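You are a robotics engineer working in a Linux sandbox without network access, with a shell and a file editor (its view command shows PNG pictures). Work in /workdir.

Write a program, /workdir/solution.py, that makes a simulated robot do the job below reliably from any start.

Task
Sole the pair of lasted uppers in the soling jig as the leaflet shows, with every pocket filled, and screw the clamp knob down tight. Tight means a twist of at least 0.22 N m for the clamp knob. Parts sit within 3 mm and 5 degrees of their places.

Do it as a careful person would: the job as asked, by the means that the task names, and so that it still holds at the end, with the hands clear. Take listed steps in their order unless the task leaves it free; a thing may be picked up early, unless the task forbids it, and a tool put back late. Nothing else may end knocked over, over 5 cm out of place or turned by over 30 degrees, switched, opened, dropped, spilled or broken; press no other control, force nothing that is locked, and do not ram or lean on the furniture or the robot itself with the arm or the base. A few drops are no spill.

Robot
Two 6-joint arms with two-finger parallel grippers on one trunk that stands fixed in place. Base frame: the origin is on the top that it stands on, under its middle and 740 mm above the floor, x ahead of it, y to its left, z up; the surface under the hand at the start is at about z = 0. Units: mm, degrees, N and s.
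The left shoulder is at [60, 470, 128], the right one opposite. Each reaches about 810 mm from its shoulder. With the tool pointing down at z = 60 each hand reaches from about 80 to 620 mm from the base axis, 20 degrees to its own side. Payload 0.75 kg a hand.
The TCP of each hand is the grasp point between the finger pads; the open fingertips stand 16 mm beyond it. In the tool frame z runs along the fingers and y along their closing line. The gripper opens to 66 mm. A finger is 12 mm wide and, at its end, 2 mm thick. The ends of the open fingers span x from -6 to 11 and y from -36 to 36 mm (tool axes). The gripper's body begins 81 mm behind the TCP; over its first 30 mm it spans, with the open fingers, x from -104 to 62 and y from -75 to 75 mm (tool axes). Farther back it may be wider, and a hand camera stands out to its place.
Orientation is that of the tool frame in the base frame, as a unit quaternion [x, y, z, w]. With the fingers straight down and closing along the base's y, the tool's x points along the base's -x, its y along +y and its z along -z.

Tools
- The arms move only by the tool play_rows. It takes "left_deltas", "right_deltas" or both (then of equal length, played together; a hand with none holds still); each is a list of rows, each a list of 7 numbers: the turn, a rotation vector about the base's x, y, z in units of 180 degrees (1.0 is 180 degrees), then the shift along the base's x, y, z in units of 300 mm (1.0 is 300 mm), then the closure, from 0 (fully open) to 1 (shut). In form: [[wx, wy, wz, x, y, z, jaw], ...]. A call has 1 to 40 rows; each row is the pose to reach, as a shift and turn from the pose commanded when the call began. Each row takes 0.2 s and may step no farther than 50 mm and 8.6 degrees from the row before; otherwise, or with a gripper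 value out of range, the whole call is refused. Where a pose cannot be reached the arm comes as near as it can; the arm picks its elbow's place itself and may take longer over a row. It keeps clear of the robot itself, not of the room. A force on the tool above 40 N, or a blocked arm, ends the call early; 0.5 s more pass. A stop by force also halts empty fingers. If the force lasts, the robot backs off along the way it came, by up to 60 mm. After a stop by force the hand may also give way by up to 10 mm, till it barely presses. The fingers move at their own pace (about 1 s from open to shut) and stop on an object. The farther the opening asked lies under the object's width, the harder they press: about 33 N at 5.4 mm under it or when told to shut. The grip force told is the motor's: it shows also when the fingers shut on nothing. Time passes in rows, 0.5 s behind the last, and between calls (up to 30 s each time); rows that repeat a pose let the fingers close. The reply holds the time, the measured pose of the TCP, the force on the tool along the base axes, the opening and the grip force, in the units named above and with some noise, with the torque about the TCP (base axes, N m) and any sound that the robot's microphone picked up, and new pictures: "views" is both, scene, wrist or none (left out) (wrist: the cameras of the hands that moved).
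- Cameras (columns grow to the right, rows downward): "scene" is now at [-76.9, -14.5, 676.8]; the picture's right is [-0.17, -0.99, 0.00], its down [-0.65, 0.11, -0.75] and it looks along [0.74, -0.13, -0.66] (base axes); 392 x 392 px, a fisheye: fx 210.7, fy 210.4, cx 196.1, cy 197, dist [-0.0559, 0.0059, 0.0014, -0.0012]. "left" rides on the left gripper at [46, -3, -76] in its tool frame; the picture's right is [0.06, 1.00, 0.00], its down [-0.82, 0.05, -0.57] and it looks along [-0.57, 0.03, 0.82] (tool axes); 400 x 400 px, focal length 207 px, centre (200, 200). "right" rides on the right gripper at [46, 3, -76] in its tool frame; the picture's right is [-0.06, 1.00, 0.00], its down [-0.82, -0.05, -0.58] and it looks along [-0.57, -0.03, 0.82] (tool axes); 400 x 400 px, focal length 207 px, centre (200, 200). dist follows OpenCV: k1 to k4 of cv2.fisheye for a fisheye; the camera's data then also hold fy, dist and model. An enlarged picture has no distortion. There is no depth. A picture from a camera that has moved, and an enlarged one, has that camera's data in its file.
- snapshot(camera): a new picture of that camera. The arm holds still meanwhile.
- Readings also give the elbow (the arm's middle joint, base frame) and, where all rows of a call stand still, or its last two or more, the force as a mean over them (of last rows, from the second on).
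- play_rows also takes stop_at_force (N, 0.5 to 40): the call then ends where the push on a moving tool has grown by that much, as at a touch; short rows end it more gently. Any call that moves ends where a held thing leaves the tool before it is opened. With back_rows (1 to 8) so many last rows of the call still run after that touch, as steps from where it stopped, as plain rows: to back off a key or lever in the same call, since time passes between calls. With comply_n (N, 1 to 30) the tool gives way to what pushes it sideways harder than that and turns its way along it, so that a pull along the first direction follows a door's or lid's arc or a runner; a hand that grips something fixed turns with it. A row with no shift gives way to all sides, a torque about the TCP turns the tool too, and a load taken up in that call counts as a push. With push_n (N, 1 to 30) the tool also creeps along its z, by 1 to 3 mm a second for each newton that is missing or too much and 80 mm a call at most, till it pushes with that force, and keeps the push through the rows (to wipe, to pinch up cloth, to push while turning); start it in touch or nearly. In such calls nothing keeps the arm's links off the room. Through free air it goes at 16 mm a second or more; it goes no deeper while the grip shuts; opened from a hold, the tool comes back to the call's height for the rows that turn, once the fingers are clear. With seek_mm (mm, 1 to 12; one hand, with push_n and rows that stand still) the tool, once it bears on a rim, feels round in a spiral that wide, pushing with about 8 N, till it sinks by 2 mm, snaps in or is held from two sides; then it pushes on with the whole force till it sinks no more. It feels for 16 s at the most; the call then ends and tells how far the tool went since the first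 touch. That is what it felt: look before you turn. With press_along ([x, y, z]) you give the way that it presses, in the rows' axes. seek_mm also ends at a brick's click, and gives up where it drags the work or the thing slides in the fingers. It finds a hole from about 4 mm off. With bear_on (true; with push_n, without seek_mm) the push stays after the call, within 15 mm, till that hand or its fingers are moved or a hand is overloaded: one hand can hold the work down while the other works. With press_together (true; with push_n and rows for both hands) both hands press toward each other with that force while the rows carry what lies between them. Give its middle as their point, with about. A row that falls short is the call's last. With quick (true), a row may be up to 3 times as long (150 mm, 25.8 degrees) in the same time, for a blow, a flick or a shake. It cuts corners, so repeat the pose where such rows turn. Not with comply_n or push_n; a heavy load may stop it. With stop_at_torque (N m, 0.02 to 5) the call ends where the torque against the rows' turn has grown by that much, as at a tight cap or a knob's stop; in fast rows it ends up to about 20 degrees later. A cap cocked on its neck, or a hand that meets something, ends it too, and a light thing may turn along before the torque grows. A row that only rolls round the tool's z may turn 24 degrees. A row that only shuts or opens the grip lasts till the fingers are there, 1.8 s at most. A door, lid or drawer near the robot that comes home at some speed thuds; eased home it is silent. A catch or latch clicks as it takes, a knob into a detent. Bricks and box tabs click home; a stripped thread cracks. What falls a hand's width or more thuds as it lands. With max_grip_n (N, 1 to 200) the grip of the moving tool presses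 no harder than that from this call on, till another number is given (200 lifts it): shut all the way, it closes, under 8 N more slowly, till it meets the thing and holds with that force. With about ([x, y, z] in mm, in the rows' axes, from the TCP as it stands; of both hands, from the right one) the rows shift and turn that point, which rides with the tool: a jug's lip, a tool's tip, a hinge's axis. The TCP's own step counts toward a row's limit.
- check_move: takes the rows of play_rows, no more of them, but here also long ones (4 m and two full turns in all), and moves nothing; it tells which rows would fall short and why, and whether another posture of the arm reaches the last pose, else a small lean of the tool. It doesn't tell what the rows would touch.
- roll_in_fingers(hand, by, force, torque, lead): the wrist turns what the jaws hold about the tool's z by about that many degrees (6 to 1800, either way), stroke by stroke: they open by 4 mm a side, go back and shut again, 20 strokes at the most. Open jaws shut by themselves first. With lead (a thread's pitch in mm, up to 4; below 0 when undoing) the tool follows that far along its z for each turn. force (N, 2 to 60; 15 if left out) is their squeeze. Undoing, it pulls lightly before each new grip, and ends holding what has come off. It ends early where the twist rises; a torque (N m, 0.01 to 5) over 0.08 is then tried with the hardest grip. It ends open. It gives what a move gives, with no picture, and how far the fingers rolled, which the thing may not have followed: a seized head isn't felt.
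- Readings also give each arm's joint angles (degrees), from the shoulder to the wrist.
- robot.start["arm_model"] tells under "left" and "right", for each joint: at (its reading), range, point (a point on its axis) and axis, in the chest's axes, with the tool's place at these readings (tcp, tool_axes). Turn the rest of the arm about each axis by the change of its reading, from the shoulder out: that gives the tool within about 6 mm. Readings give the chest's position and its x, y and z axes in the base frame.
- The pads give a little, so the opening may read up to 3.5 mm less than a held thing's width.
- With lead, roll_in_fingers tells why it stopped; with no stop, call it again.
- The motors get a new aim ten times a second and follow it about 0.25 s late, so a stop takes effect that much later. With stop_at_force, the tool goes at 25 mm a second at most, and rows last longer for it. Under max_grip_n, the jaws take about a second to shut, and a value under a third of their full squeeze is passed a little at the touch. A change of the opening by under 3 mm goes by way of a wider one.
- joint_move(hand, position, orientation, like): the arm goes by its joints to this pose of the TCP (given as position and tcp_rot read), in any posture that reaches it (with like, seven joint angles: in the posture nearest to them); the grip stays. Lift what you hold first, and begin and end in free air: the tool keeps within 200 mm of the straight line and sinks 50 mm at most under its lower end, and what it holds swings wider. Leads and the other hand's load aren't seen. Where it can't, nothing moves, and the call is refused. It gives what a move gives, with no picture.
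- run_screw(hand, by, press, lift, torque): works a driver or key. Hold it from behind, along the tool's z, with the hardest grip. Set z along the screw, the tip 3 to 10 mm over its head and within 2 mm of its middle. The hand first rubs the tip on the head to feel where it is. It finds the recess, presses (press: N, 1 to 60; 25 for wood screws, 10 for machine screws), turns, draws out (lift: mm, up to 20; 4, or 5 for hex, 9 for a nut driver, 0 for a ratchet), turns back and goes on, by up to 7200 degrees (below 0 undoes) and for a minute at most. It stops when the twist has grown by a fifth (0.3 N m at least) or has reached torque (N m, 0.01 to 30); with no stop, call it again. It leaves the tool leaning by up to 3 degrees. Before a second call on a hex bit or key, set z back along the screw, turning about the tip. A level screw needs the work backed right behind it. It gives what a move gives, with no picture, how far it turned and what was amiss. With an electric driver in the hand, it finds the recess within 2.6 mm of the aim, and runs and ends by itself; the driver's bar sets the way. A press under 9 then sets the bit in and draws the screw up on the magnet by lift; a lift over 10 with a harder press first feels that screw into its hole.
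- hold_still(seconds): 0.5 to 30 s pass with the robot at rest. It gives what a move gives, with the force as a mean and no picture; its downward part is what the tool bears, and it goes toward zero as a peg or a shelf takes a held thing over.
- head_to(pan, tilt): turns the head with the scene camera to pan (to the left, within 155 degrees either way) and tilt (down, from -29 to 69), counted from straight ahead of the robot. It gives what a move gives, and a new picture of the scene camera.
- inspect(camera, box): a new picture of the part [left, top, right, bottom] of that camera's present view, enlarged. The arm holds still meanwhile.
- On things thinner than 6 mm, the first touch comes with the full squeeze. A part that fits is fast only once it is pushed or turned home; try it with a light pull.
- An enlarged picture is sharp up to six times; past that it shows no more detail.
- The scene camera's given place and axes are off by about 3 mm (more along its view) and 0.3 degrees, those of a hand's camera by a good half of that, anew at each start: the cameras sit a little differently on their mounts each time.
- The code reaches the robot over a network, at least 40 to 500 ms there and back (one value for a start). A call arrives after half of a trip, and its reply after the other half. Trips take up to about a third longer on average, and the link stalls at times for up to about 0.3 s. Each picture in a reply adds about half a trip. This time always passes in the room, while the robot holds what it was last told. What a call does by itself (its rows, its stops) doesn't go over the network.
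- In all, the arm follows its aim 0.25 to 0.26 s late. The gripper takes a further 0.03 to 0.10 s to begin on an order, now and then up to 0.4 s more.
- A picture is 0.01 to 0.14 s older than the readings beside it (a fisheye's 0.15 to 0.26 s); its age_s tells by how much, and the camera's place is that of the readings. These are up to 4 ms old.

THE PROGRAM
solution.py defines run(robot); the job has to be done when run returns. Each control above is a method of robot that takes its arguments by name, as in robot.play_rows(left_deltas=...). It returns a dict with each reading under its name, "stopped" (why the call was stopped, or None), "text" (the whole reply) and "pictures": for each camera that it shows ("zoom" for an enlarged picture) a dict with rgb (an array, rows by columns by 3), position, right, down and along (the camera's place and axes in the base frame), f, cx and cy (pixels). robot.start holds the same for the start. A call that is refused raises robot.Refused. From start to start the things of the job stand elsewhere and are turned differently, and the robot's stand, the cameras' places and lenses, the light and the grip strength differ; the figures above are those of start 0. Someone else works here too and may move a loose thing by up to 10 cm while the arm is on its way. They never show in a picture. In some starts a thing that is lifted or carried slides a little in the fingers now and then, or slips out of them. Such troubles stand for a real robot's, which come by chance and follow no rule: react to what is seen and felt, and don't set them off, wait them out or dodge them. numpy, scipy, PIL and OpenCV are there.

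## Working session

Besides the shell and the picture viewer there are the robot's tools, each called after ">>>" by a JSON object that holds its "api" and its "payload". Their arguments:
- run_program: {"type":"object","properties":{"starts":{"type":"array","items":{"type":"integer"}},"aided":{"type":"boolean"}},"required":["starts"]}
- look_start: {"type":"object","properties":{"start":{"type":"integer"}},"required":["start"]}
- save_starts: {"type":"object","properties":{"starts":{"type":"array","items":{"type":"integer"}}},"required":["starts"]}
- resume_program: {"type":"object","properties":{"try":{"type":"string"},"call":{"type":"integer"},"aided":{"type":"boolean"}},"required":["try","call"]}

Start 0 reads:
clock: 0.0
left_position: [283.1, 213.5, 308.6]
left_tcp_rot: [0.0, 1.0, 0.004, -0.004]
left_wrist_force: [1.1, -0.6, 0.1]
left_torque: [0.01, 0.03, 0.02]
left_finger_gap: 65.9
left_finger_force: 0.0
left_joint angles: [49.0, -1.3, 0.0, 76.0, 0.0, 106.0, 49.0]
left_elbow: [95.7, 428.6, 431.7]
right_position: [281.2, -73.0, 281.0]
right_tcp_rot: [-0.001, 1.0, -0.005, -0.003]
right_wrist_force: [0.2, 0.3, 0.2]
right_torque: [0.0, -0.03, -0.02]
right_finger_gap: 66.0
right_finger_force: 0.1
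right_joint angles: [60.9, 23.6, 0.0, 46.7, 0.0, 110.5, 60.7]
right_elbow: [145.2, -316.6, 379.0]
chest position: [0.1, -0.1, 128.0]
chest axes: [[1.0, 0.0004, 0.0], [-0.0004, 1.0, 0.0], [0.0, 0.0, 1.0]]
head pan, tilt: [-9.9, 41.0]
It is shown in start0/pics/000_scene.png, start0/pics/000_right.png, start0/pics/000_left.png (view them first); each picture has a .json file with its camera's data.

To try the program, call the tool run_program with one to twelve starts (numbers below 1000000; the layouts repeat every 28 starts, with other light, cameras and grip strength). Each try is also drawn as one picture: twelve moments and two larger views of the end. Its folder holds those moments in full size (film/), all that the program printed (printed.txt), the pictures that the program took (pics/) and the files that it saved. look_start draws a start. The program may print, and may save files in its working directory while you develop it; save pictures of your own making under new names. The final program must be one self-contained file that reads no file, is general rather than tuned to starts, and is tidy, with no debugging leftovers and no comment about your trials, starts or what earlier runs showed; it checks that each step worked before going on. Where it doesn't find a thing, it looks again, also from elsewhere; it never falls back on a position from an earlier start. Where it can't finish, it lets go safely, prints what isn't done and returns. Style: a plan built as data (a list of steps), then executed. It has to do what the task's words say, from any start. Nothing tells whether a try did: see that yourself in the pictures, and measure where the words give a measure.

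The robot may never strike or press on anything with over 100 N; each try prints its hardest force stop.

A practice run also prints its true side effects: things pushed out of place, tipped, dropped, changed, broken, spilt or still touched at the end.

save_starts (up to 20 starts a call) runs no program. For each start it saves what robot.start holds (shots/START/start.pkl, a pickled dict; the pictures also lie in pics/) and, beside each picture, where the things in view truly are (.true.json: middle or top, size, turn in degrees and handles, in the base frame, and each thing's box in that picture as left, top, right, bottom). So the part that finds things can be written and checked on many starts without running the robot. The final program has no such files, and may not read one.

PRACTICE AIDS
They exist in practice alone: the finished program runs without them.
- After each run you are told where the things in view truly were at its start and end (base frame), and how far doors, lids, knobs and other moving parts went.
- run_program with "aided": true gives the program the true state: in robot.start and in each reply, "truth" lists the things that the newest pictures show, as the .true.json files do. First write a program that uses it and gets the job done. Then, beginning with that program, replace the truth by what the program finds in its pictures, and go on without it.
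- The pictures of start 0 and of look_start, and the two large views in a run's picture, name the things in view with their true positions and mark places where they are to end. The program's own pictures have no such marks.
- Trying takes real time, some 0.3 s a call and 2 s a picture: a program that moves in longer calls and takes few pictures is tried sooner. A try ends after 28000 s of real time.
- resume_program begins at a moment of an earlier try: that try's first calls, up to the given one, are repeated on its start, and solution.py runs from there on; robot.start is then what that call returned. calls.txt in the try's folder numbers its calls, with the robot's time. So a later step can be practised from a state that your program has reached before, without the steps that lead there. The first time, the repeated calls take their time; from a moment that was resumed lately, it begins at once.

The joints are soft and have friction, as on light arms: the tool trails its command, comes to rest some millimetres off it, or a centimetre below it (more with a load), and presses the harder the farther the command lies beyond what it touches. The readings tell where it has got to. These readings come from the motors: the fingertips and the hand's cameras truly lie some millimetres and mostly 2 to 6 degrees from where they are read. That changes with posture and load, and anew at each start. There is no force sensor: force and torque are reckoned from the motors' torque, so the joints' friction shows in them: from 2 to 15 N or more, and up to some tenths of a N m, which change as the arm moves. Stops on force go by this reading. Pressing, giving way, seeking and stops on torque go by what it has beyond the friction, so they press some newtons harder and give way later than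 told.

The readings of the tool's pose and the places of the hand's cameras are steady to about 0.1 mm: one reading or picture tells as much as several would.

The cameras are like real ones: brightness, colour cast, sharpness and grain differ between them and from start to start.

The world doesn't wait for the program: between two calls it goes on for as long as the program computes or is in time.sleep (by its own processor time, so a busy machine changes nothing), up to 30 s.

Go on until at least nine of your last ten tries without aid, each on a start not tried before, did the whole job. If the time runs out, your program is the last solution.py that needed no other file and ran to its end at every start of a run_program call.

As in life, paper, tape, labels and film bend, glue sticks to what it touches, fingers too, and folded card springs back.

```bash
cd /workdir; ls -laR . | head -50; for f in start0/pics/*.json; do echo $f; cat $f; echo; done; nproc; free -g
```

```text
.:
total 16
drwxr-xr-x  4 agent agent 4096 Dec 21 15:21 .
drwxr-xr-x 22 root  root  4096 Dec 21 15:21 ..
drwxr-xr-x  2 agent agent 4096 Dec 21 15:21 pics
drwxr-xr-x  3 agent agent 4096 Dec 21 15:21 start0

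./pics:
total 8
drwxr-xr-x 2 agent agent 4096 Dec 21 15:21 .
drwxr-xr-x 4 agent agent 4096 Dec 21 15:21 ..

./start0:
total 12
drwxr-xr-x 3 agent agent 4096 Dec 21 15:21 .
drwxr-xr-x 4 agent agent 4096 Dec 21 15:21 ..
drwxr-xr-x 2 agent agent 4096 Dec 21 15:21 pics

./start0/pics:
total 652
drwxr-xr-x 2 agent agent   4096 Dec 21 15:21 .
drwxr-xr-x 3 agent agent   4096 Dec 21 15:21 ..
-rw-r--r-- 1 agent agent    193 Jan  1  1970 000_left.json
-rw-r--r-- 1 agent agent 216722 Jan  1  1970 000_left.png
-rw-r--r-- 1 agent agent    195 Jan  1  1970 000_right.json
-rw-r--r-- 1 agent agent 222396 Jan  1  1970 000_right.png
-rw-r--r-- 1 agent agent    273 Jan  1  1970 000_scene.json
-rw-r--r-- 1 agent agent 203849 Jan  1  1970 000_scene.png
start0/pics/000_left.json
{"position": [236.9, 211.6, 384.9], "right": [-0.0616, 0.9981, 0.0065], "down": [0.8207, 0.0469, 0.5695], "along": [0.568, 0.0404, -0.822], "f": 207.0, "cx": 200.0, "cy": 200.0, "age_s": 0.031}
start0/pics/000_right.json
{"position": [235.5, -68.9, 357.2], "right": [0.0562, 0.9984, -0.0133], "down": [0.8203, -0.0386, 0.5707], "along": [0.5692, -0.043, -0.821], "f": 207.0, "cx": 200.0, "cy": 200.0, "age_s": 0.041}
start0/pics/000_scene.json
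{"position": [-76.9, -14.5, 676.8], "right": [-0.1717, -0.9851, 0.0], "down": [-0.6463, 0.1127, -0.7547], "along": [0.7435, -0.1296, -0.6561], "f": 210.7, "cx": 196.1, "cy": 197.0, "fy": 210.4, "dist": [-0.0559, 0.0059, 0.0014, -0.0012], "model": "fisheye", "age_s": 0.206}
2
               total        used        free      shared  buff/cache   available
Mem:               3           0           3           0           0           3
Swap:              0           0           0
```

View /workdir/start0/pics/000_scene.png

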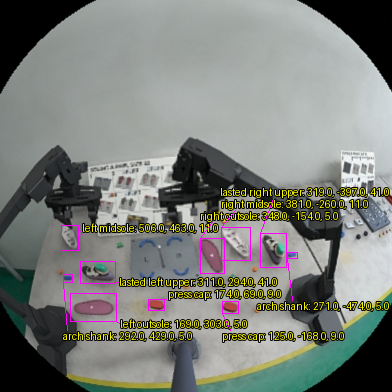

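View /workdir/start0/pics/000_right.png

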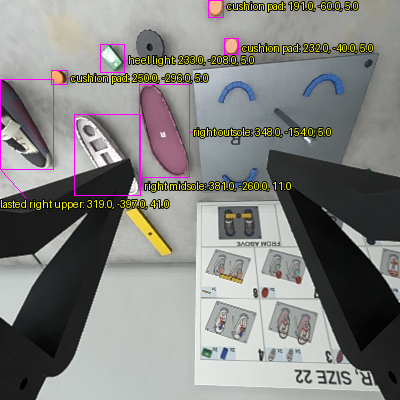

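View /workdir/start0/pics/000_left.png

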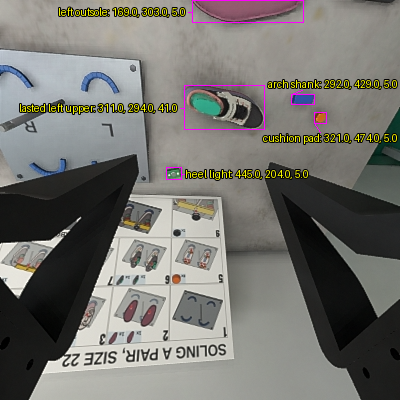

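>>> {"api": "save_starts", "payload": {"starts": [0,1,2,3,4,5,6,7,8,9,10,11,12,13,14,15,16,17,18,19]}}

```text
shots/0: start.pkl, pics/000_scene.true.json, pics/000_right.true.json, pics/000_left.true.json
shots/1: start.pkl, pics/000_scene.true.json, pics/000_right.true.json, pics/000_left.true.json
shots/2: start.pkl, pics/000_scene.true.json, pics/000_right.true.json, pics/000_left.true.json
shots/3: start.pkl, pics/000_scene.true.json, pics/000_right.true.json, pics/000_left.true.json
shots/4: start.pkl, pics/000_scene.true.json, pics/000_right.true.json, pics/000_left.true.json
shots/5: start.pkl, pics/000_scene.true.json, pics/000_right.true.json, pics/000_left.true.json
shots/6: start.pkl, pics/000_scene.true.json, pics/000_right.true.json, pics/000_left.true.json
shots/7: start.pkl, pics/000_scene.true.json, pics/000_right.true.json, pics/000_left.true.json
shots/8: start.pkl, pics/000_scene.true.json, pics/000_right.true.json, pics/000_left.true.json
shots/9: start.pkl, pics/000_scene.true.json, pics/000_right.true.json, pics/000_left.true.json
shots/10: start.pkl, pics/000_scene.true.json, pics/000_right.true.json, pics/000_left.true.json
shots/11: start.pkl, pics/000_scene.true.json, pics/000_right.true.json, pics/000_left.true.json
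shots/12: start.pkl, pics/000_scene.true.json, pics/000_right.true.json, pics/000_left.true.json
shots/13: start.pkl, pics/000_scene.true.json, pics/000_right.true.json, pics/000_left.true.json
shots/14: start.pkl, pics/000_scene.true.json, pics/000_right.true.json, pics/000_left.true.json
shots/15: start.pkl, pics/000_scene.true.json, pics/000_right.true.json, pics/000_left.true.json
shots/16: start.pkl, pics/000_scene.true.json, pics/000_right.true.json, pics/000_left.true.json
shots/17: start.pkl, pics/000_scene.true.json, pics/000_right.true.json, pics/000_left.true.json
shots/18: start.pkl, pics/000_scene.true.json, pics/000_right.true.json, pics/000_left.true.json
shots/19: start.pkl, pics/000_scene.true.json, pics/000_right.true.json, pics/000_left.true.json
```

>>> {"api": "look_start", "payload": {"start": 1}}

```text
clock: 0.0
left_position: [267.8, 112.6, 304.8]
left_tcp_rot: [0.001, 1.0, 0.006, -0.003]
left_wrist_force: [0.0, -0.1, 0.3]
left_torque: [0.01, -0.07, 0.0]
left_finger_gap: 65.9
left_finger_force: 0.1
left_joint angles: [59.8, 14.8, 0.0, 55.5, 0.0, 110.6, 59.7]
left_elbow: [128.4, 352.8, 402.7]
right_position: [323.8, -145.2, 281.8]
right_tcp_rot: [-0.001, 1.0, -0.004, -0.004]
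right_wrist_force: [0.1, -0.4, -0.1]
right_torque: [-0.03, 0.02, -0.02]
right_finger_gap: 65.9
right_finger_force: 0.1
right_joint angles: [50.9, 14.0, 0.0, 61.1, 0.0, 105.4, 50.8]
right_elbow: [142.3, -370.2, 404.2]
chest position: [-0.1, 0.1, 127.9]
chest axes: [[1.0, 0.0, 0.0], [0.0, 1.0, 0.0], [0.0, 0.0, 1.0]]
head pan, tilt: [3.9, 61.7]
pictures: runs/002_start1/pics/000_scene.png, runs/002_start1/pics/000_right.png, runs/002_start1/pics/000_left.png
```

```bash
cd /workdir; cat shots/0/pics/000_scene.true.json; echo; cat shots/0/pics/000_right.true.json; echo; python3 -c "
import pickle
d=pickle.load(open('shots/0/start.pkl','rb'))
for k,v in d.items():
    if k=='pictures':
        for c,p in v.items(): print(c,{a:(b if a!='rgb' else b.shape) for a,b in p.items()})
    else: print(k,':',v)
"; python3 -c "import cv2,scipy,numpy;print(cv2.__version__,scipy.__version__,numpy.__version__)"; python3 --version; pip list 2>/dev/null; ls shots/0/pics
```

```text
{"time_s": 0.0, "things": [{"name": "left outsole", "centre": [169.0, 303.0, 5.0], "size": [159.0, 61.0, 9.0], "yaw": -84.0, "tilt": 0, "foot_top_z": [0.0, 9.0], "box": [70, 293, 116, 321]}, {"name": "left midsole", "centre": [506.0, 463.0, 11.0], "size": [159.0, 60.0, 23.0], "yaw": 36.0, "tilt": 0, "foot_top_z": [0.0, 23.0], "box": [61, 225, 78, 250]}, {"name": "lasted left upper", "centre": [311.0, 294.0, 41.0], "size": [151.0, 51.0, 82.0], "yaw": 77.0, "tilt": 0, "foot_top_z": [0.0, 82.0], "box": [80, 261, 115, 283]}, {"name": "cushion pad", "centre": [191.0, -60.0, 5.0], "size": [18.0, 18.0, 10.0], "yaw": -138.0, "tilt": 0, "foot_top_z": [0.0, 10.0]}, {"name": "cushion pad", "centre": [321.0, 474.0, 5.0], "size": [18.0, 18.0, 10.0], "yaw": -79.0, "tilt": 0, "foot_top_z": [0.0, 10.0]}, {"name": "heel light",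 "centre": [445.0, 204.0, 5.0], "size": [18.0, 26.0, 10.0], "yaw": 13.0, "tilt": 0, "foot_top_z": [0.0, 10.0]}, {"name": "arch shank", "centre": [292.0, 429.0, 5.0], "size": [34.0, 14.0, 10.0], "yaw": 92.0, "tilt": 0, "foot_top_z": [0.0, 10.0], "box": [63, 274, 72, 282]}, {"name": "press cap", "centre": [174.0, 69.0, 9.0], "size": [49.0, 28.0, 18.0], "yaw": -106.0, "tilt": 0, "foot_top_z": [0.0, 18.0], "box": [148, 299, 164, 310]}, {"name": "right outsole", "centre": [348.0, -154.0, 5.0], "size": [160.0, 61.0, 9.0], "yaw": 8.0, "tilt": 0, "foot_top_z": [0.0, 9.0], "box": [200, 238, 224, 273]}, {"name": "right midsole", "centre": [381.0, -260.0, 11.0], "size": [159.0, 60.0, 23.0], "yaw": 15.0, "tilt": 0, "foot_top_z": [0.0, 23.0], "box": [221, 227, 250, 260]}, {"name": "lasted right upper", "centre": [319.0, -397.0, 41.0], "size": [151.0, 51.0, 82.0], "yaw": -4.0, "tilt": 0, "foot_top_z": [0.0, 82.0], "box": [260, 233, 286, 267]}, {"name": "cushion pad", "centre": [232.0, -40.0, 5.0], "size": [18.0, 18.0, 10.0], "yaw": -152.0, "tilt": 0, "foot_top_z": [0.0, 10.0]}, {"name": "cushion pad", "centre": [250.0, -296.0, 5.0], "size": [18.0, 18.0, 10.0], "yaw": 46.0, "tilt": 0, "foot_top_z": [0.0, 10.0]}, {"name": "heel light", "centre": [233.0, -208.0, 5.0], "size": [18.0, 26.0, 10.0], "yaw": 122.0, "tilt": 0, "foot_top_z": [0.0, 10.0]}, {"name": "arch shank", "centre": [271.0, -474.0, 5.0], "size": [34.0, 14.0, 10.0], "yaw": -98.0, "tilt": 0, "foot_top_z": [0.0, 10.0], "box": [287, 252, 297, 258]}, {"name": "press cap", "centre": [125.0, -168.0, 9.0], "size": [49.0, 28.0, 18.0], "yaw": 60.0, "tilt": 0, "foot_top_z": [0.0, 18.0], "box": [222, 301, 238, 313]}]}
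{"time_s": 0.0, "things": [{"name": "left outsole", "centre": [169.0, 303.0, 5.0], "size": [159.0, 61.0, 9.0], "yaw": -84.0, "tilt": 0, "foot_top_z": [0.0, 9.0]}, {"name": "left midsole", "centre": [506.0, 463.0, 11.0], "size": [159.0, 60.0, 23.0], "yaw": 36.0, "tilt": 0, "foot_top_z": [0.0, 23.0]}, {"name": "lasted left upper", "centre": [311.0, 294.0, 41.0], "size": [151.0, 51.0, 82.0], "yaw": 77.0, "tilt": 0, "foot_top_z": [0.0, 82.0]}, {"name": "cushion pad", "centre": [191.0, -60.0, 5.0], "size": [18.0, 18.0, 10.0], "yaw": -138.0, "tilt": 0, "foot_top_z": [0.0, 10.0], "box": [208, 0, 223, 17]}, {"name": "cushion pad", "centre": [321.0, 474.0, 5.0], "size": [18.0, 18.0, 10.0], "yaw": -79.0, "tilt": 0, "foot_top_z": [0.0, 10.0]}, {"name": "heel light", "centre": [445.0, 204.0, 5.0], "size": [18.0, 26.0, 10.0], "yaw": 13.0, "tilt": 0, "foot_top_z": [0.0, 10.0]}, {"name": "arch shank", "centre": [292.0, 429.0, 5.0], "size": [34.0, 14.0, 10.0], "yaw": 92.0, "tilt": 0, "foot_top_z": [0.0, 10.0]}, {"name": "press cap", "centre": [174.0, 69.0, 9.0], "size": [49.0, 28.0, 18.0], "yaw": -106.0, "tilt": 0, "foot_top_z": [0.0, 18.0]}, {"name": "right outsole", "centre": [348.0, -154.0, 5.0], "size": [160.0, 61.0, 9.0], "yaw": 8.0, "tilt": 0, "foot_top_z": [0.0, 9.0], "box": [139, 84, 189, 177]}, {"name": "right midsole", "centre": [381.0, -260.0, 11.0], "size": [159.0, 60.0, 23.0], "yaw": 15.0, "tilt": 0, "foot_top_z": [0.0, 23.0], "box": [74, 114, 140, 195]}, {"name": "lasted right upper", "centre": [319.0, -397.0, 41.0], "size": [151.0, 51.0, 82.0], "yaw": -4.0, "tilt": 0, "foot_top_z": [0.0, 82.0], "box": [0, 79, 53, 169]}, {"name": "cushion pad", "centre": [232.0, -40.0, 5.0], "size": [18.0, 18.0, 10.0], "yaw": -152.0, "tilt": 0, "foot_top_z": [0.0, 10.0], "box": [224, 38, 238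, 54]}, {"name": "cushion pad", "centre": [250.0, -296.0, 5.0], "size": [18.0, 18.0, 10.0], "yaw": 46.0, "tilt": 0, "foot_top_z": [0.0, 10.0], "box": [51, 70, 67, 84]}, {"name": "heel light", "centre": [233.0, -208.0, 5.0], "size": [18.0, 26.0, 10.0], "yaw": 122.0, "tilt": 0, "foot_top_z": [0.0, 10.0], "box": [100, 44, 124, 72]}, {"name": "arch shank", "centre": [271.0, -474.0, 5.0], "size": [34.0, 14.0, 10.0], "yaw": -98.0, "tilt": 0, "foot_top_z": [0.0, 10.0]}, {"name": "press cap", "centre": [125.0, -168.0, 9.0], "size": [49.0, 28.0, 18.0], "yaw": 60.0, "tilt": 0, "foot_top_z": [0.0, 18.0]}]}
stopped : None
text : clock: 0.0
left_position: [283.1, 213.5, 308.6]
left_tcp_rot: [0.0, 1.0, 0.004, -0.004]
left_wrist_force: [1.1, -0.6, 0.1]
left_torque: [0.01, 0.03, 0.02]
left_finger_gap: 65.9
left_finger_force: 0.0
left_joint angles: [49.0, -1.3, 0.0, 76.0, 0.0, 106.0, 49.0]
left_elbow: [95.7, 428.6, 431.7]
right_position: [281.2, -73.0, 281.0]
right_tcp_rot: [-0.001, 1.0, -0.005, -0.003]
right_wrist_force: [0.2, 0.3, 0.2]
right_torque: [0.0, -0.03, -0.02]
right_finger_gap: 66.0
right_finger_force: 0.1
right_joint angles: [60.9, 23.6, 0.0, 46.7, 0.0, 110.5, 60.7]
right_elbow: [145.2, -316.6, 379.0]
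chest position: [0.1, -0.1, 128.0]
chest axes: [[1.0, 0.0004, 0.0], [-0.0004, 1.0, 0.0], [0.0, 0.0, 1.0]]
head pan, tilt: [-9.9, 41.0]
clock : 0.0
left_position : [283.1, 213.5, 308.6]
left_tcp_rot : [0.0, 1.0, 0.004, -0.004]
left_wrist_force : [1.1, -0.6, 0.1]
left_torque : [0.01, 0.03, 0.02]
left_finger_gap : 65.9
left_finger_force : 0.0
left_joint angles : [49.0, -1.3, 0.0, 76.0, 0.0, 106.0, 49.0]
left_elbow : [95.7, 428.6, 431.7]
right_position : [281.2, -73.0, 281.0]
right_tcp_rot : [-0.001, 1.0, -0.005, -0.003]
right_wrist_force : [0.2, 0.3, 0.2]
right_torque : [0.0, -0.03, -0.02]
right_finger_gap : 66.0
right_finger_force : 0.1
right_joint angles : [60.9, 23.6, 0.0, 46.7, 0.0, 110.5, 60.7]
right_elbow : [145.2, -316.6, 379.0]
chest position : [0.1, -0.1, 128.0]
chest axes : [[1.0, 0.0004, 0.0], [-0.0004, 1.0, 0.0], [0.0, 0.0, 1.0]]
head pan, tilt : [-9.9, 41.0]
scene {'position': array([-76.9, -14.5, 676.8]), 'right': array([-0.1717, -0.9851,  0.    ]), 'down': array([-0.6463,  0.1127, -0.7547]), 'along': array([ 0.7435, -0.1296, -0.6561]), 'f': 210.7, 'cx': 196.1, 'cy': 197.0, 'fy': 210.4, 'dist': array([-0.0559,  0.0059,  0.0014, -0.0012]), 'model': 'fisheye', 'age_s': 0.206, 'rgb': (392, 392, 3)}
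right {'position': array([235.5, -68.9, 357.2]), 'right': array([ 0.0562,  0.9984, -0.0133]), 'down': array([ 0.8203, -0.0386,  0.5707]), 'along': array([ 0.5692, -0.043 , -0.821 ]), 'f': 207.0, 'cx': 200.0, 'cy': 200.0, 'age_s': 0.041, 'rgb': (400, 400, 3)}
left {'position': array([236.9, 211.6, 384.9]), 'right': array([-0.0616,  0.9981,  0.0065]), 'down': array([0.8207, 0.0469, 0.5695]), 'along': array([ 0.568 ,  0.0404, -0.822 ]), 'f': 207.0, 'cx': 200.0, 'cy': 200.0, 'age_s': 0.031, 'rgb': (400, 400, 3)}
arm_model : {'left': {'at': [49.0, -1.26, 0.0, 75.97, 0.04, 105.96, 48.98], 'range': [[-175.0, 175.0], [-104.0, 70.0], [0.0, 0.0], [2.0, 178.0], [-175.0, 175.0], [-105.0, 126.0], [-175.0, 175.0]], 'point': [[60.0, 470.0, -48.0], [60.0, 470.0, 0.0], [60.0, 470.0, 0.0], [94.7, 430.0, 301.3], [221.3, 284.5, 354.0], [284.6, 211.7, 380.4], [283.7, 212.5, 275.6]], 'axis': [[0.0, 0.0, -1.0], [0.7547, 0.6561, 0.0], [0.0, 0.0, 0.0], [0.7547, 0.6561, 0.0], [-0.6329, 0.728, -0.2637], [0.7548, 0.656, -0.0007], [0.0082, -0.0084, 0.9999]], 'slides': [False, False, False, False, False, False, False], 'tcp': [283.0, 213.3, 180.6], 'tool_axes': [[-1.0, -0.0003, 0.0074], [-0.0002, 1.0, 0.0085], [-0.0074, 0.0084, -0.9999]]}, 'right': {'at': [60.86, 23.56, 0.0, 46.67, 0.04, 110.52, 60.74], 'range': [[-175.0, 175.0], [-104.0, 70.0], [0.0, 0.0], [2.0, 178.0], [-175.0, 175.0], [-105.0, 126.0], [-175.0, 175.0]], 'point': [[60.0, -470.0, -48.0], [60.0, -470.0, 0.0], [60.0, -470.0, 0.0], [145.0, -317.6, 251.2], [236.6, -153.2, 318.8], [282.4, -71.0, 352.7], [281.7, -72.1, 247.9]], 'axis': [[0.0, 0.0, 1.0], [-0.8735, 0.4869, 0.0], [0.0, 0.0, 0.0], [-0.8735, 0.4869, 0.0], [0.4582, 0.822, 0.3381], [-0.8736, 0.4867, 0.0006], [-0.0069, -0.0112, -0.9999]], 'slides': [False, False, False, False, False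, False, False], 'tcp': [281.1, -73.2, 152.9], 'tool_axes': [[-1.0, -0.0016, 0.0062], [-0.0017, 0.9999, -0.0112], [-0.0061, -0.0112, -0.9999]]}}
4.12.0 1.16.1 2.3.5
Python 3.13.15
000_left.json
000_left.png
000_left.true.json
000_right.json
000_right.png
000_right.true.json
000_scene.json
000_scene.png
000_scene.true.json
```

View /workdir/runs/002_start1/pics/000_scene.png

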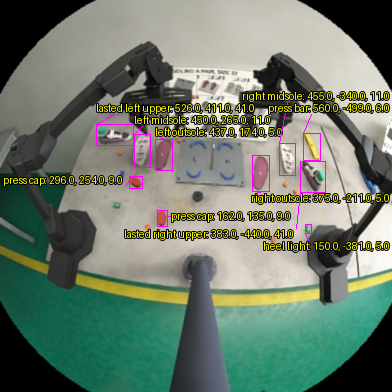

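```bash
cd /workdir; cat > solution.py <<'EOF'
import numpy as np, pickle
from scipy.spatial.transform import Rotation as Rot
def run(robot):
    s = robot.start
    out = {}
    print(s.get('truth'))
    r = robot.joint_move(hand='left', position=[200,470,300], orientation=[0,1,0,0])
    print(r['text'])
    r = robot.joint_move(hand='right', position=[200,-470,300], orientation=[0,1,0,0])
    print(r['text'])
    r = robot.head_to(pan=0, tilt=45)
    print(r['text'])
    print(r.keys())
    for box in ([130,130,260,260],[130,130,195,195],[195,130,260,195],[30,160,160,290],[230,160,360,290]):
        r = robot.inspect(camera='scene', box=box)
        print(r['text'])
        print({k:(v if k!='rgb' else v.shape) for k,v in r['pictures']['zoom'].items()})
EOF
```

```text
(no output)
```

>>> {"api": "run_program", "payload": {"starts": [0], "aided": true}}

```text
start 0: the program ran to its end; ended at 7 s after 8 calls; force stops 0; side effects: none; picture: runs/003_start0/film.png
truly, at the start (base frame, mm): left outsole middle [169.0, 303.0, 5.0], turned -84.0 degrees; left midsole middle [506.0, 463.0, 11.0], turned 36.0 degrees; lasted left upper middle [311.0, 294.0, 41.0], turned 77.0 degrees; cushion pad middle [191.0, -60.0, 5.0], turned -138.0 degrees; cushion pad middle [321.0, 474.0, 5.0], turned -79.0 degrees; heel light middle [445.0, 204.0, 5.0], turned 13.0 degrees; arch shank middle [292.0, 429.0, 5.0], turned 92.0 degrees; press cap middle [174.0, 69.0, 9.0], turned -106.0 degrees; right outsole middle [348.0, -154.0, 5.0], turned 8.0 degrees; right midsole middle [381.0, -260.0, 11.0], turned 15.0 degrees; lasted right upper middle [319.0, -397.0, 41.0], turned -4.0 degrees; cushion pad middle [232.0, -40.0, 5.0], turned -152.0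 degrees; cushion pad middle [250.0, -296.0, 5.0], turned 46.0 degrees; heel light middle [233.0, -208.0, 5.0], turned 122.0 degrees; arch shank middle [271.0, -474.0, 5.0], turned -98.0 degrees; press cap middle [125.0, -168.0, 9.0], turned 60.0 degrees
truly, at the end (base frame, mm): left outsole middle [169.0, 303.0, 5.0], turned -84.0 degrees; left midsole middle [506.0, 463.0, 11.0], turned 36.0 degrees; lasted left upper middle [311.0, 294.0, 41.0], turned 77.0 degrees; cushion pad middle [321.0, 474.0, 5.0], turned -79.0 degrees; heel light middle [445.0, 204.0, 5.0], turned 13.0 degrees; arch shank middle [292.0, 429.0, 5.0], turned 92.0 degrees; press cap middle [174.0, 69.0, 9.0], turned -106.0 degrees; right outsole middle [348.0, -154.0, 5.0], turned 8.0 degrees; right midsole middle [381.0, -260.0, 11.0], turned 15.0 degrees; lasted right upper middle [319.0, -397.0, 41.0], turned -4.0 degrees; cushion pad middle [250.0, -296.0, 5.0], turned 46.0 degrees; cushion pad middle [91.0, -254.0, 5.0], turned 68.0 degrees; heel light middle [233.0, -208.0, 5.0], turned 122.0 degrees; arch shank middle [271.0, -474.0, 5.0], turned -98.0 degrees; press cap middle [125.0, -168.0, 9.0], turned 60.0 degrees; press bar middle [575.0, -226.0, 6.0], turned -160.0 degrees
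rce: 0.1
left_joint angles: [0.3, -38.2, 0.0, 109.2, -0.1, 109.5, 0.2]
left_elbow: [-79.5, 468.8, 402.2]
right_position: [201.8, -469.3, 298.2]
right_tcp_rot: [0.002, 1.0, 0.002, -0.008]
right_wrist_force: [4.9, 2.0, 5.9]
right_torque: [0.05, 0.15, 0.0]
right_finger_gap: 66.0
right_finger_force: 0.2
right_joint angles: [0.0, -38.2, 0.0, 109.3, 0.2, 109.9, 0.2]
right_elbow: [-78.4, -470.4, 403.5]
chest position: [0.1, -0.1, 128.0]
chest axes: [[1.0, 0.0, 0.0], [0.0, 1.0, 0.0], [0.0, 0.0, 1.0]]
head pan, tilt: [0.1, 44.9]
dict_keys(['stopped', 'text', 'clock', 'left_position', 'left_tcp_rot', 'left_wrist_force', 'left_torque', 'left_finger_gap', 'left_finger_force', 'left_joint angles', 'left_elbow', 'right_position', 'right_tcp_rot', 'right_wrist_force', 'right_torque', 'right_finger_gap', 'right_finger_force', 'right_joint angles', 'right_elbow', 'chest position', 'chest axes', 'head pan, tilt', 'truth', 'pictures'])
2.78 times; it has an f, cx and cy of its own
{'position': array([-7.860e+01,  1.000e-01,  6.711e+02]), 'right': array([ 0.0017, -1.    ,  0.    ]), 'down': array([-0.7062, -0.0012, -0.708 ]), 'along': array([ 0.708 ,  0.0012, -0.7062]), 'f': 585.2, 'cx': 199.4, 'cy': 202.2, 'age_s': 0.203, 'rgb': (392, 392, 3)}
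5.54 times; it has an f, cx and cy of its own
{'position': array([-7.860e+01,  1.000e-01,  6.711e+02]), 'right': array([ 0.0017, -1.    ,  0.    ]), 'down': array([-0.7062, -0.0012, -0.708 ]), 'along': array([ 0.708 ,  0.0012, -0.7062]), 'f': 1167.1, 'cx': 397.8, 'cy': 403.1, 'age_s': 0.193, 'rgb': (392, 392, 3)}
5.55 times; it has an f, cx and cy of its own
{'position': array([-7.860e+01,  1.000e-01,  6.711e+02]), 'right': array([ 0.0017, -1.    ,  0.    ]), 'down': array([-0.7062, -0.0012, -0.708 ]), 'along': array([ 0.708 ,  0.0012, -0.7062]), 'f': 1169.3, 'cx': 6.6, 'cy': 403.1, 'age_s': 0.21, 'rgb': (392, 392, 3)}
1.80 times; it has an f, cx and cy of its own
{'position': array([-7.860e+01,  1.000e-01,  6.711e+02]), 'right': array([ 0.0017, -1.    ,  0.    ]), 'down': array([-0.7062, -0.0012, -0.708 ]), 'along': array([ 0.708 ,  0.0012, -0.7062]), 'f': 378.4, 'cx': 457.8, 'cy': 113.1, 'age_s': 0.214, 'rgb': (392, 392, 3)}
1.83 times; it has an f, cx and cy of its own
{'position': array([-7.860e+01,  1.000e-01,  6.711e+02]), 'right': array([ 0.0017, -1.    ,  0.    ]), 'down': array([-0.7062, -0.0012, -0.708 ]), 'along': array([ 0.708 ,  0.0012, -0.7062]), 'f': 385.3, 'cx': -63.2, 'cy': 112.7, 'age_s': 0.218, 'rgb': (392, 392, 3)}
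```

```bash
cd /workdir; ls -R runs/003_start0; cat runs/003_start0/calls.txt; head -c 3000 runs/003_start0/printed.txt
cat > mont.py <<'EOF'
import sys, cv2, numpy as np
# usage: mont.py out cols scale files...
out, cols, sc = sys.argv[1], int(sys.argv[2]), float(sys.argv[3])
ims=[cv2.imread(f) for f in sys.argv[4:]]
S=int(400*sc)
o=[]
for f,im in zip(sys.argv[4:],ims):
    h,w=im.shape[:2]; k=S/max(h,w)
    t=cv2.resize(im,(int(w*k),int(h*k)),interpolation=cv2.INTER_CUBIC if k>1 else cv2.INTER_AREA)
    c=np.zeros((S,S,3),np.uint8); c[:t.shape[0],:t.shape[1]]=t
    cv2.putText(c,f.split('/')[-1][:-4],(3,12),0,0.45,(0,255,255),1)
    o.append(c)
while len(o)%cols: o.append(np.zeros((S,S,3),np.uint8))
cv2.imwrite(out,np.vstack([np.hstack(o[i:i+cols]) for i in range(0,len(o),cols)]))
EOF
python3 mont.py /tmp/m.png 3 1.5 runs/003_start0/pics/*.png
```

```text
runs/003_start0:
calls.txt
film
film.png
pics
printed.txt
solution.py

runs/003_start0/film:
00_0s.png
01_0s.png
02_0s.png
03_5s.png
04_5s.png
05_5s.png
06_5s.png
07_5s.png
08_5s.png
09_7s.png
10_7s.png
11_7s.png

runs/003_start0/pics:
000_left.json
000_left.png
000_right.json
000_right.png
000_scene.json
000_scene.png
003_scene.json
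003_scene.png
004_zoom.json
004_zoom.png
005_zoom.json
005_zoom.png
006_zoom.json
006_zoom.png
007_zoom.json
007_zoom.png
008_zoom.json
008_zoom.png
1 1.8 s joint_move
2 4.0 s joint_move
3 5.3 s head_to
4 5.7 s inspect
5 6.1 s inspect
6 6.5 s inspect
7 6.8 s inspect
8 7.2 s inspect
[{'name': 'left outsole', 'centre': [169.0, 303.0, 5.0], 'size': [159.0, 61.0, 9.0], 'yaw': -84.0, 'tilt': 0, 'foot_top_z': [0.0, 9.0]}, {'name': 'left midsole', 'centre': [506.0, 463.0, 11.0], 'size': [159.0, 60.0, 23.0], 'yaw': 36.0, 'tilt': 0, 'foot_top_z': [0.0, 23.0]}, {'name': 'lasted left upper', 'centre': [311.0, 294.0, 41.0], 'size': [151.0, 51.0, 82.0], 'yaw': 77.0, 'tilt': 0, 'foot_top_z': [0.0, 82.0]}, {'name': 'cushion pad', 'centre': [191.0, -60.0, 5.0], 'size': [18.0, 18.0, 10.0], 'yaw': -138.0, 'tilt': 0, 'foot_top_z': [0.0, 10.0]}, {'name': 'cushion pad', 'centre': [321.0, 474.0, 5.0], 'size': [18.0, 18.0, 10.0], 'yaw': -79.0, 'tilt': 0, 'foot_top_z': [0.0, 10.0]}, {'name': 'heel light', 'centre': [445.0, 204.0, 5.0], 'size': [18.0, 26.0, 10.0], 'yaw': 13.0, 'tilt': 0, 'foot_top_z': [0.0, 10.0]}, {'name': 'arch shank', 'centre': [292.0, 429.0, 5.0], 'size': [34.0, 14.0, 10.0], 'yaw': 92.0, 'tilt': 0, 'foot_top_z': [0.0, 10.0]}, {'name': 'press cap', 'centre': [174.0, 69.0, 9.0], 'size': [49.0, 28.0, 18.0], 'yaw': -106.0, 'tilt': 0, 'foot_top_z': [0.0, 18.0]}, {'name': 'right outsole', 'centre': [348.0, -154.0, 5.0], 'size': [160.0, 61.0, 9.0], 'yaw': 8.0, 'tilt': 0, 'foot_top_z': [0.0, 9.0]}, {'name': 'right midsole', 'centre': [381.0, -260.0, 11.0], 'size': [159.0, 60.0, 23.0], 'yaw': 15.0, 'tilt': 0, 'foot_top_z': [0.0, 23.0]}, {'name': 'lasted right upper', 'centre': [319.0, -397.0, 41.0], 'size': [151.0, 51.0, 82.0], 'yaw': -4.0, 'tilt': 0, 'foot_top_z': [0.0, 82.0]}, {'name':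 'cushion pad', 'centre': [232.0, -40.0, 5.0], 'size': [18.0, 18.0, 10.0], 'yaw': -152.0, 'tilt': 0, 'foot_top_z': [0.0, 10.0]}, {'name': 'cushion pad', 'centre': [250.0, -296.0, 5.0], 'size': [18.0, 18.0, 10.0], 'yaw': 46.0, 'tilt': 0, 'foot_top_z': [0.0, 10.0]}, {'name': 'heel light', 'centre': [233.0, -208.0, 5.0], 'size': [18.0, 26.0, 10.0], 'yaw': 122.0, 'tilt': 0, 'foot_top_z': [0.0, 10.0]}, {'name': 'arch shank', 'centre': [271.0, -474.0, 5.0], 'size': [34.0, 14.0, 10.0], 'yaw': -98.0, 'tilt': 0, 'foot_top_z': [0.0, 10.0]}, {'name': 'press cap', 'centre': [125.0, -168.0, 9.0], 'size': [49.0, 28.0, 18.0], 'yaw': 60.0, 'tilt': 0, 'foot_top_z': [0.0, 18.0]}]
clock: 1.8
left_position: [203.8, 468.9, 299.0]
left_tcp_rot: [0.001, 1.0, 0.001, -0.003]
left_wrist_force: [6.3, -0.3, 5.7]
left_torque: [0.03, -0.26, 0.03]
left_finger_gap: 65.9
left_finger_force: 0.1
left_joint angles: [0.5, -38.1, 0.0, 109.0, -0.1, 109.5, 0.3]
left_elbow: [-74.8, 467.8, 400.0]
right_position: [281.1, -73.1, 281.1]
right_tcp_rot: [-0.001, 1.0, -0.006, -0.003]
right_wrist_force: [-0.9, -4.1, -3.0]
right_torque: [0.26, -0.01, 0.03]
right_finger_gap: 66.0
right_finger_force: 0.0
right_joint angles: [60.9, 23.6, 0.0, 46.7, 0.0, 110.6, 60.7]
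right_elbow: [145.2, -316.6, 379.0]
chest position: [0.1, -0.1, 128.0]
chest axes: [[1.0, 0.0, 0.0], [0.0, 1.0, 0.0], [0.0, 0.0, 1.0]]
head pan, tilt: [-9.9, 41.0]
clock: 4.0
left_position: [203.2, 469.2, 298.8]
left_tcp_rot: [0.001, 1.0, 0.001
```

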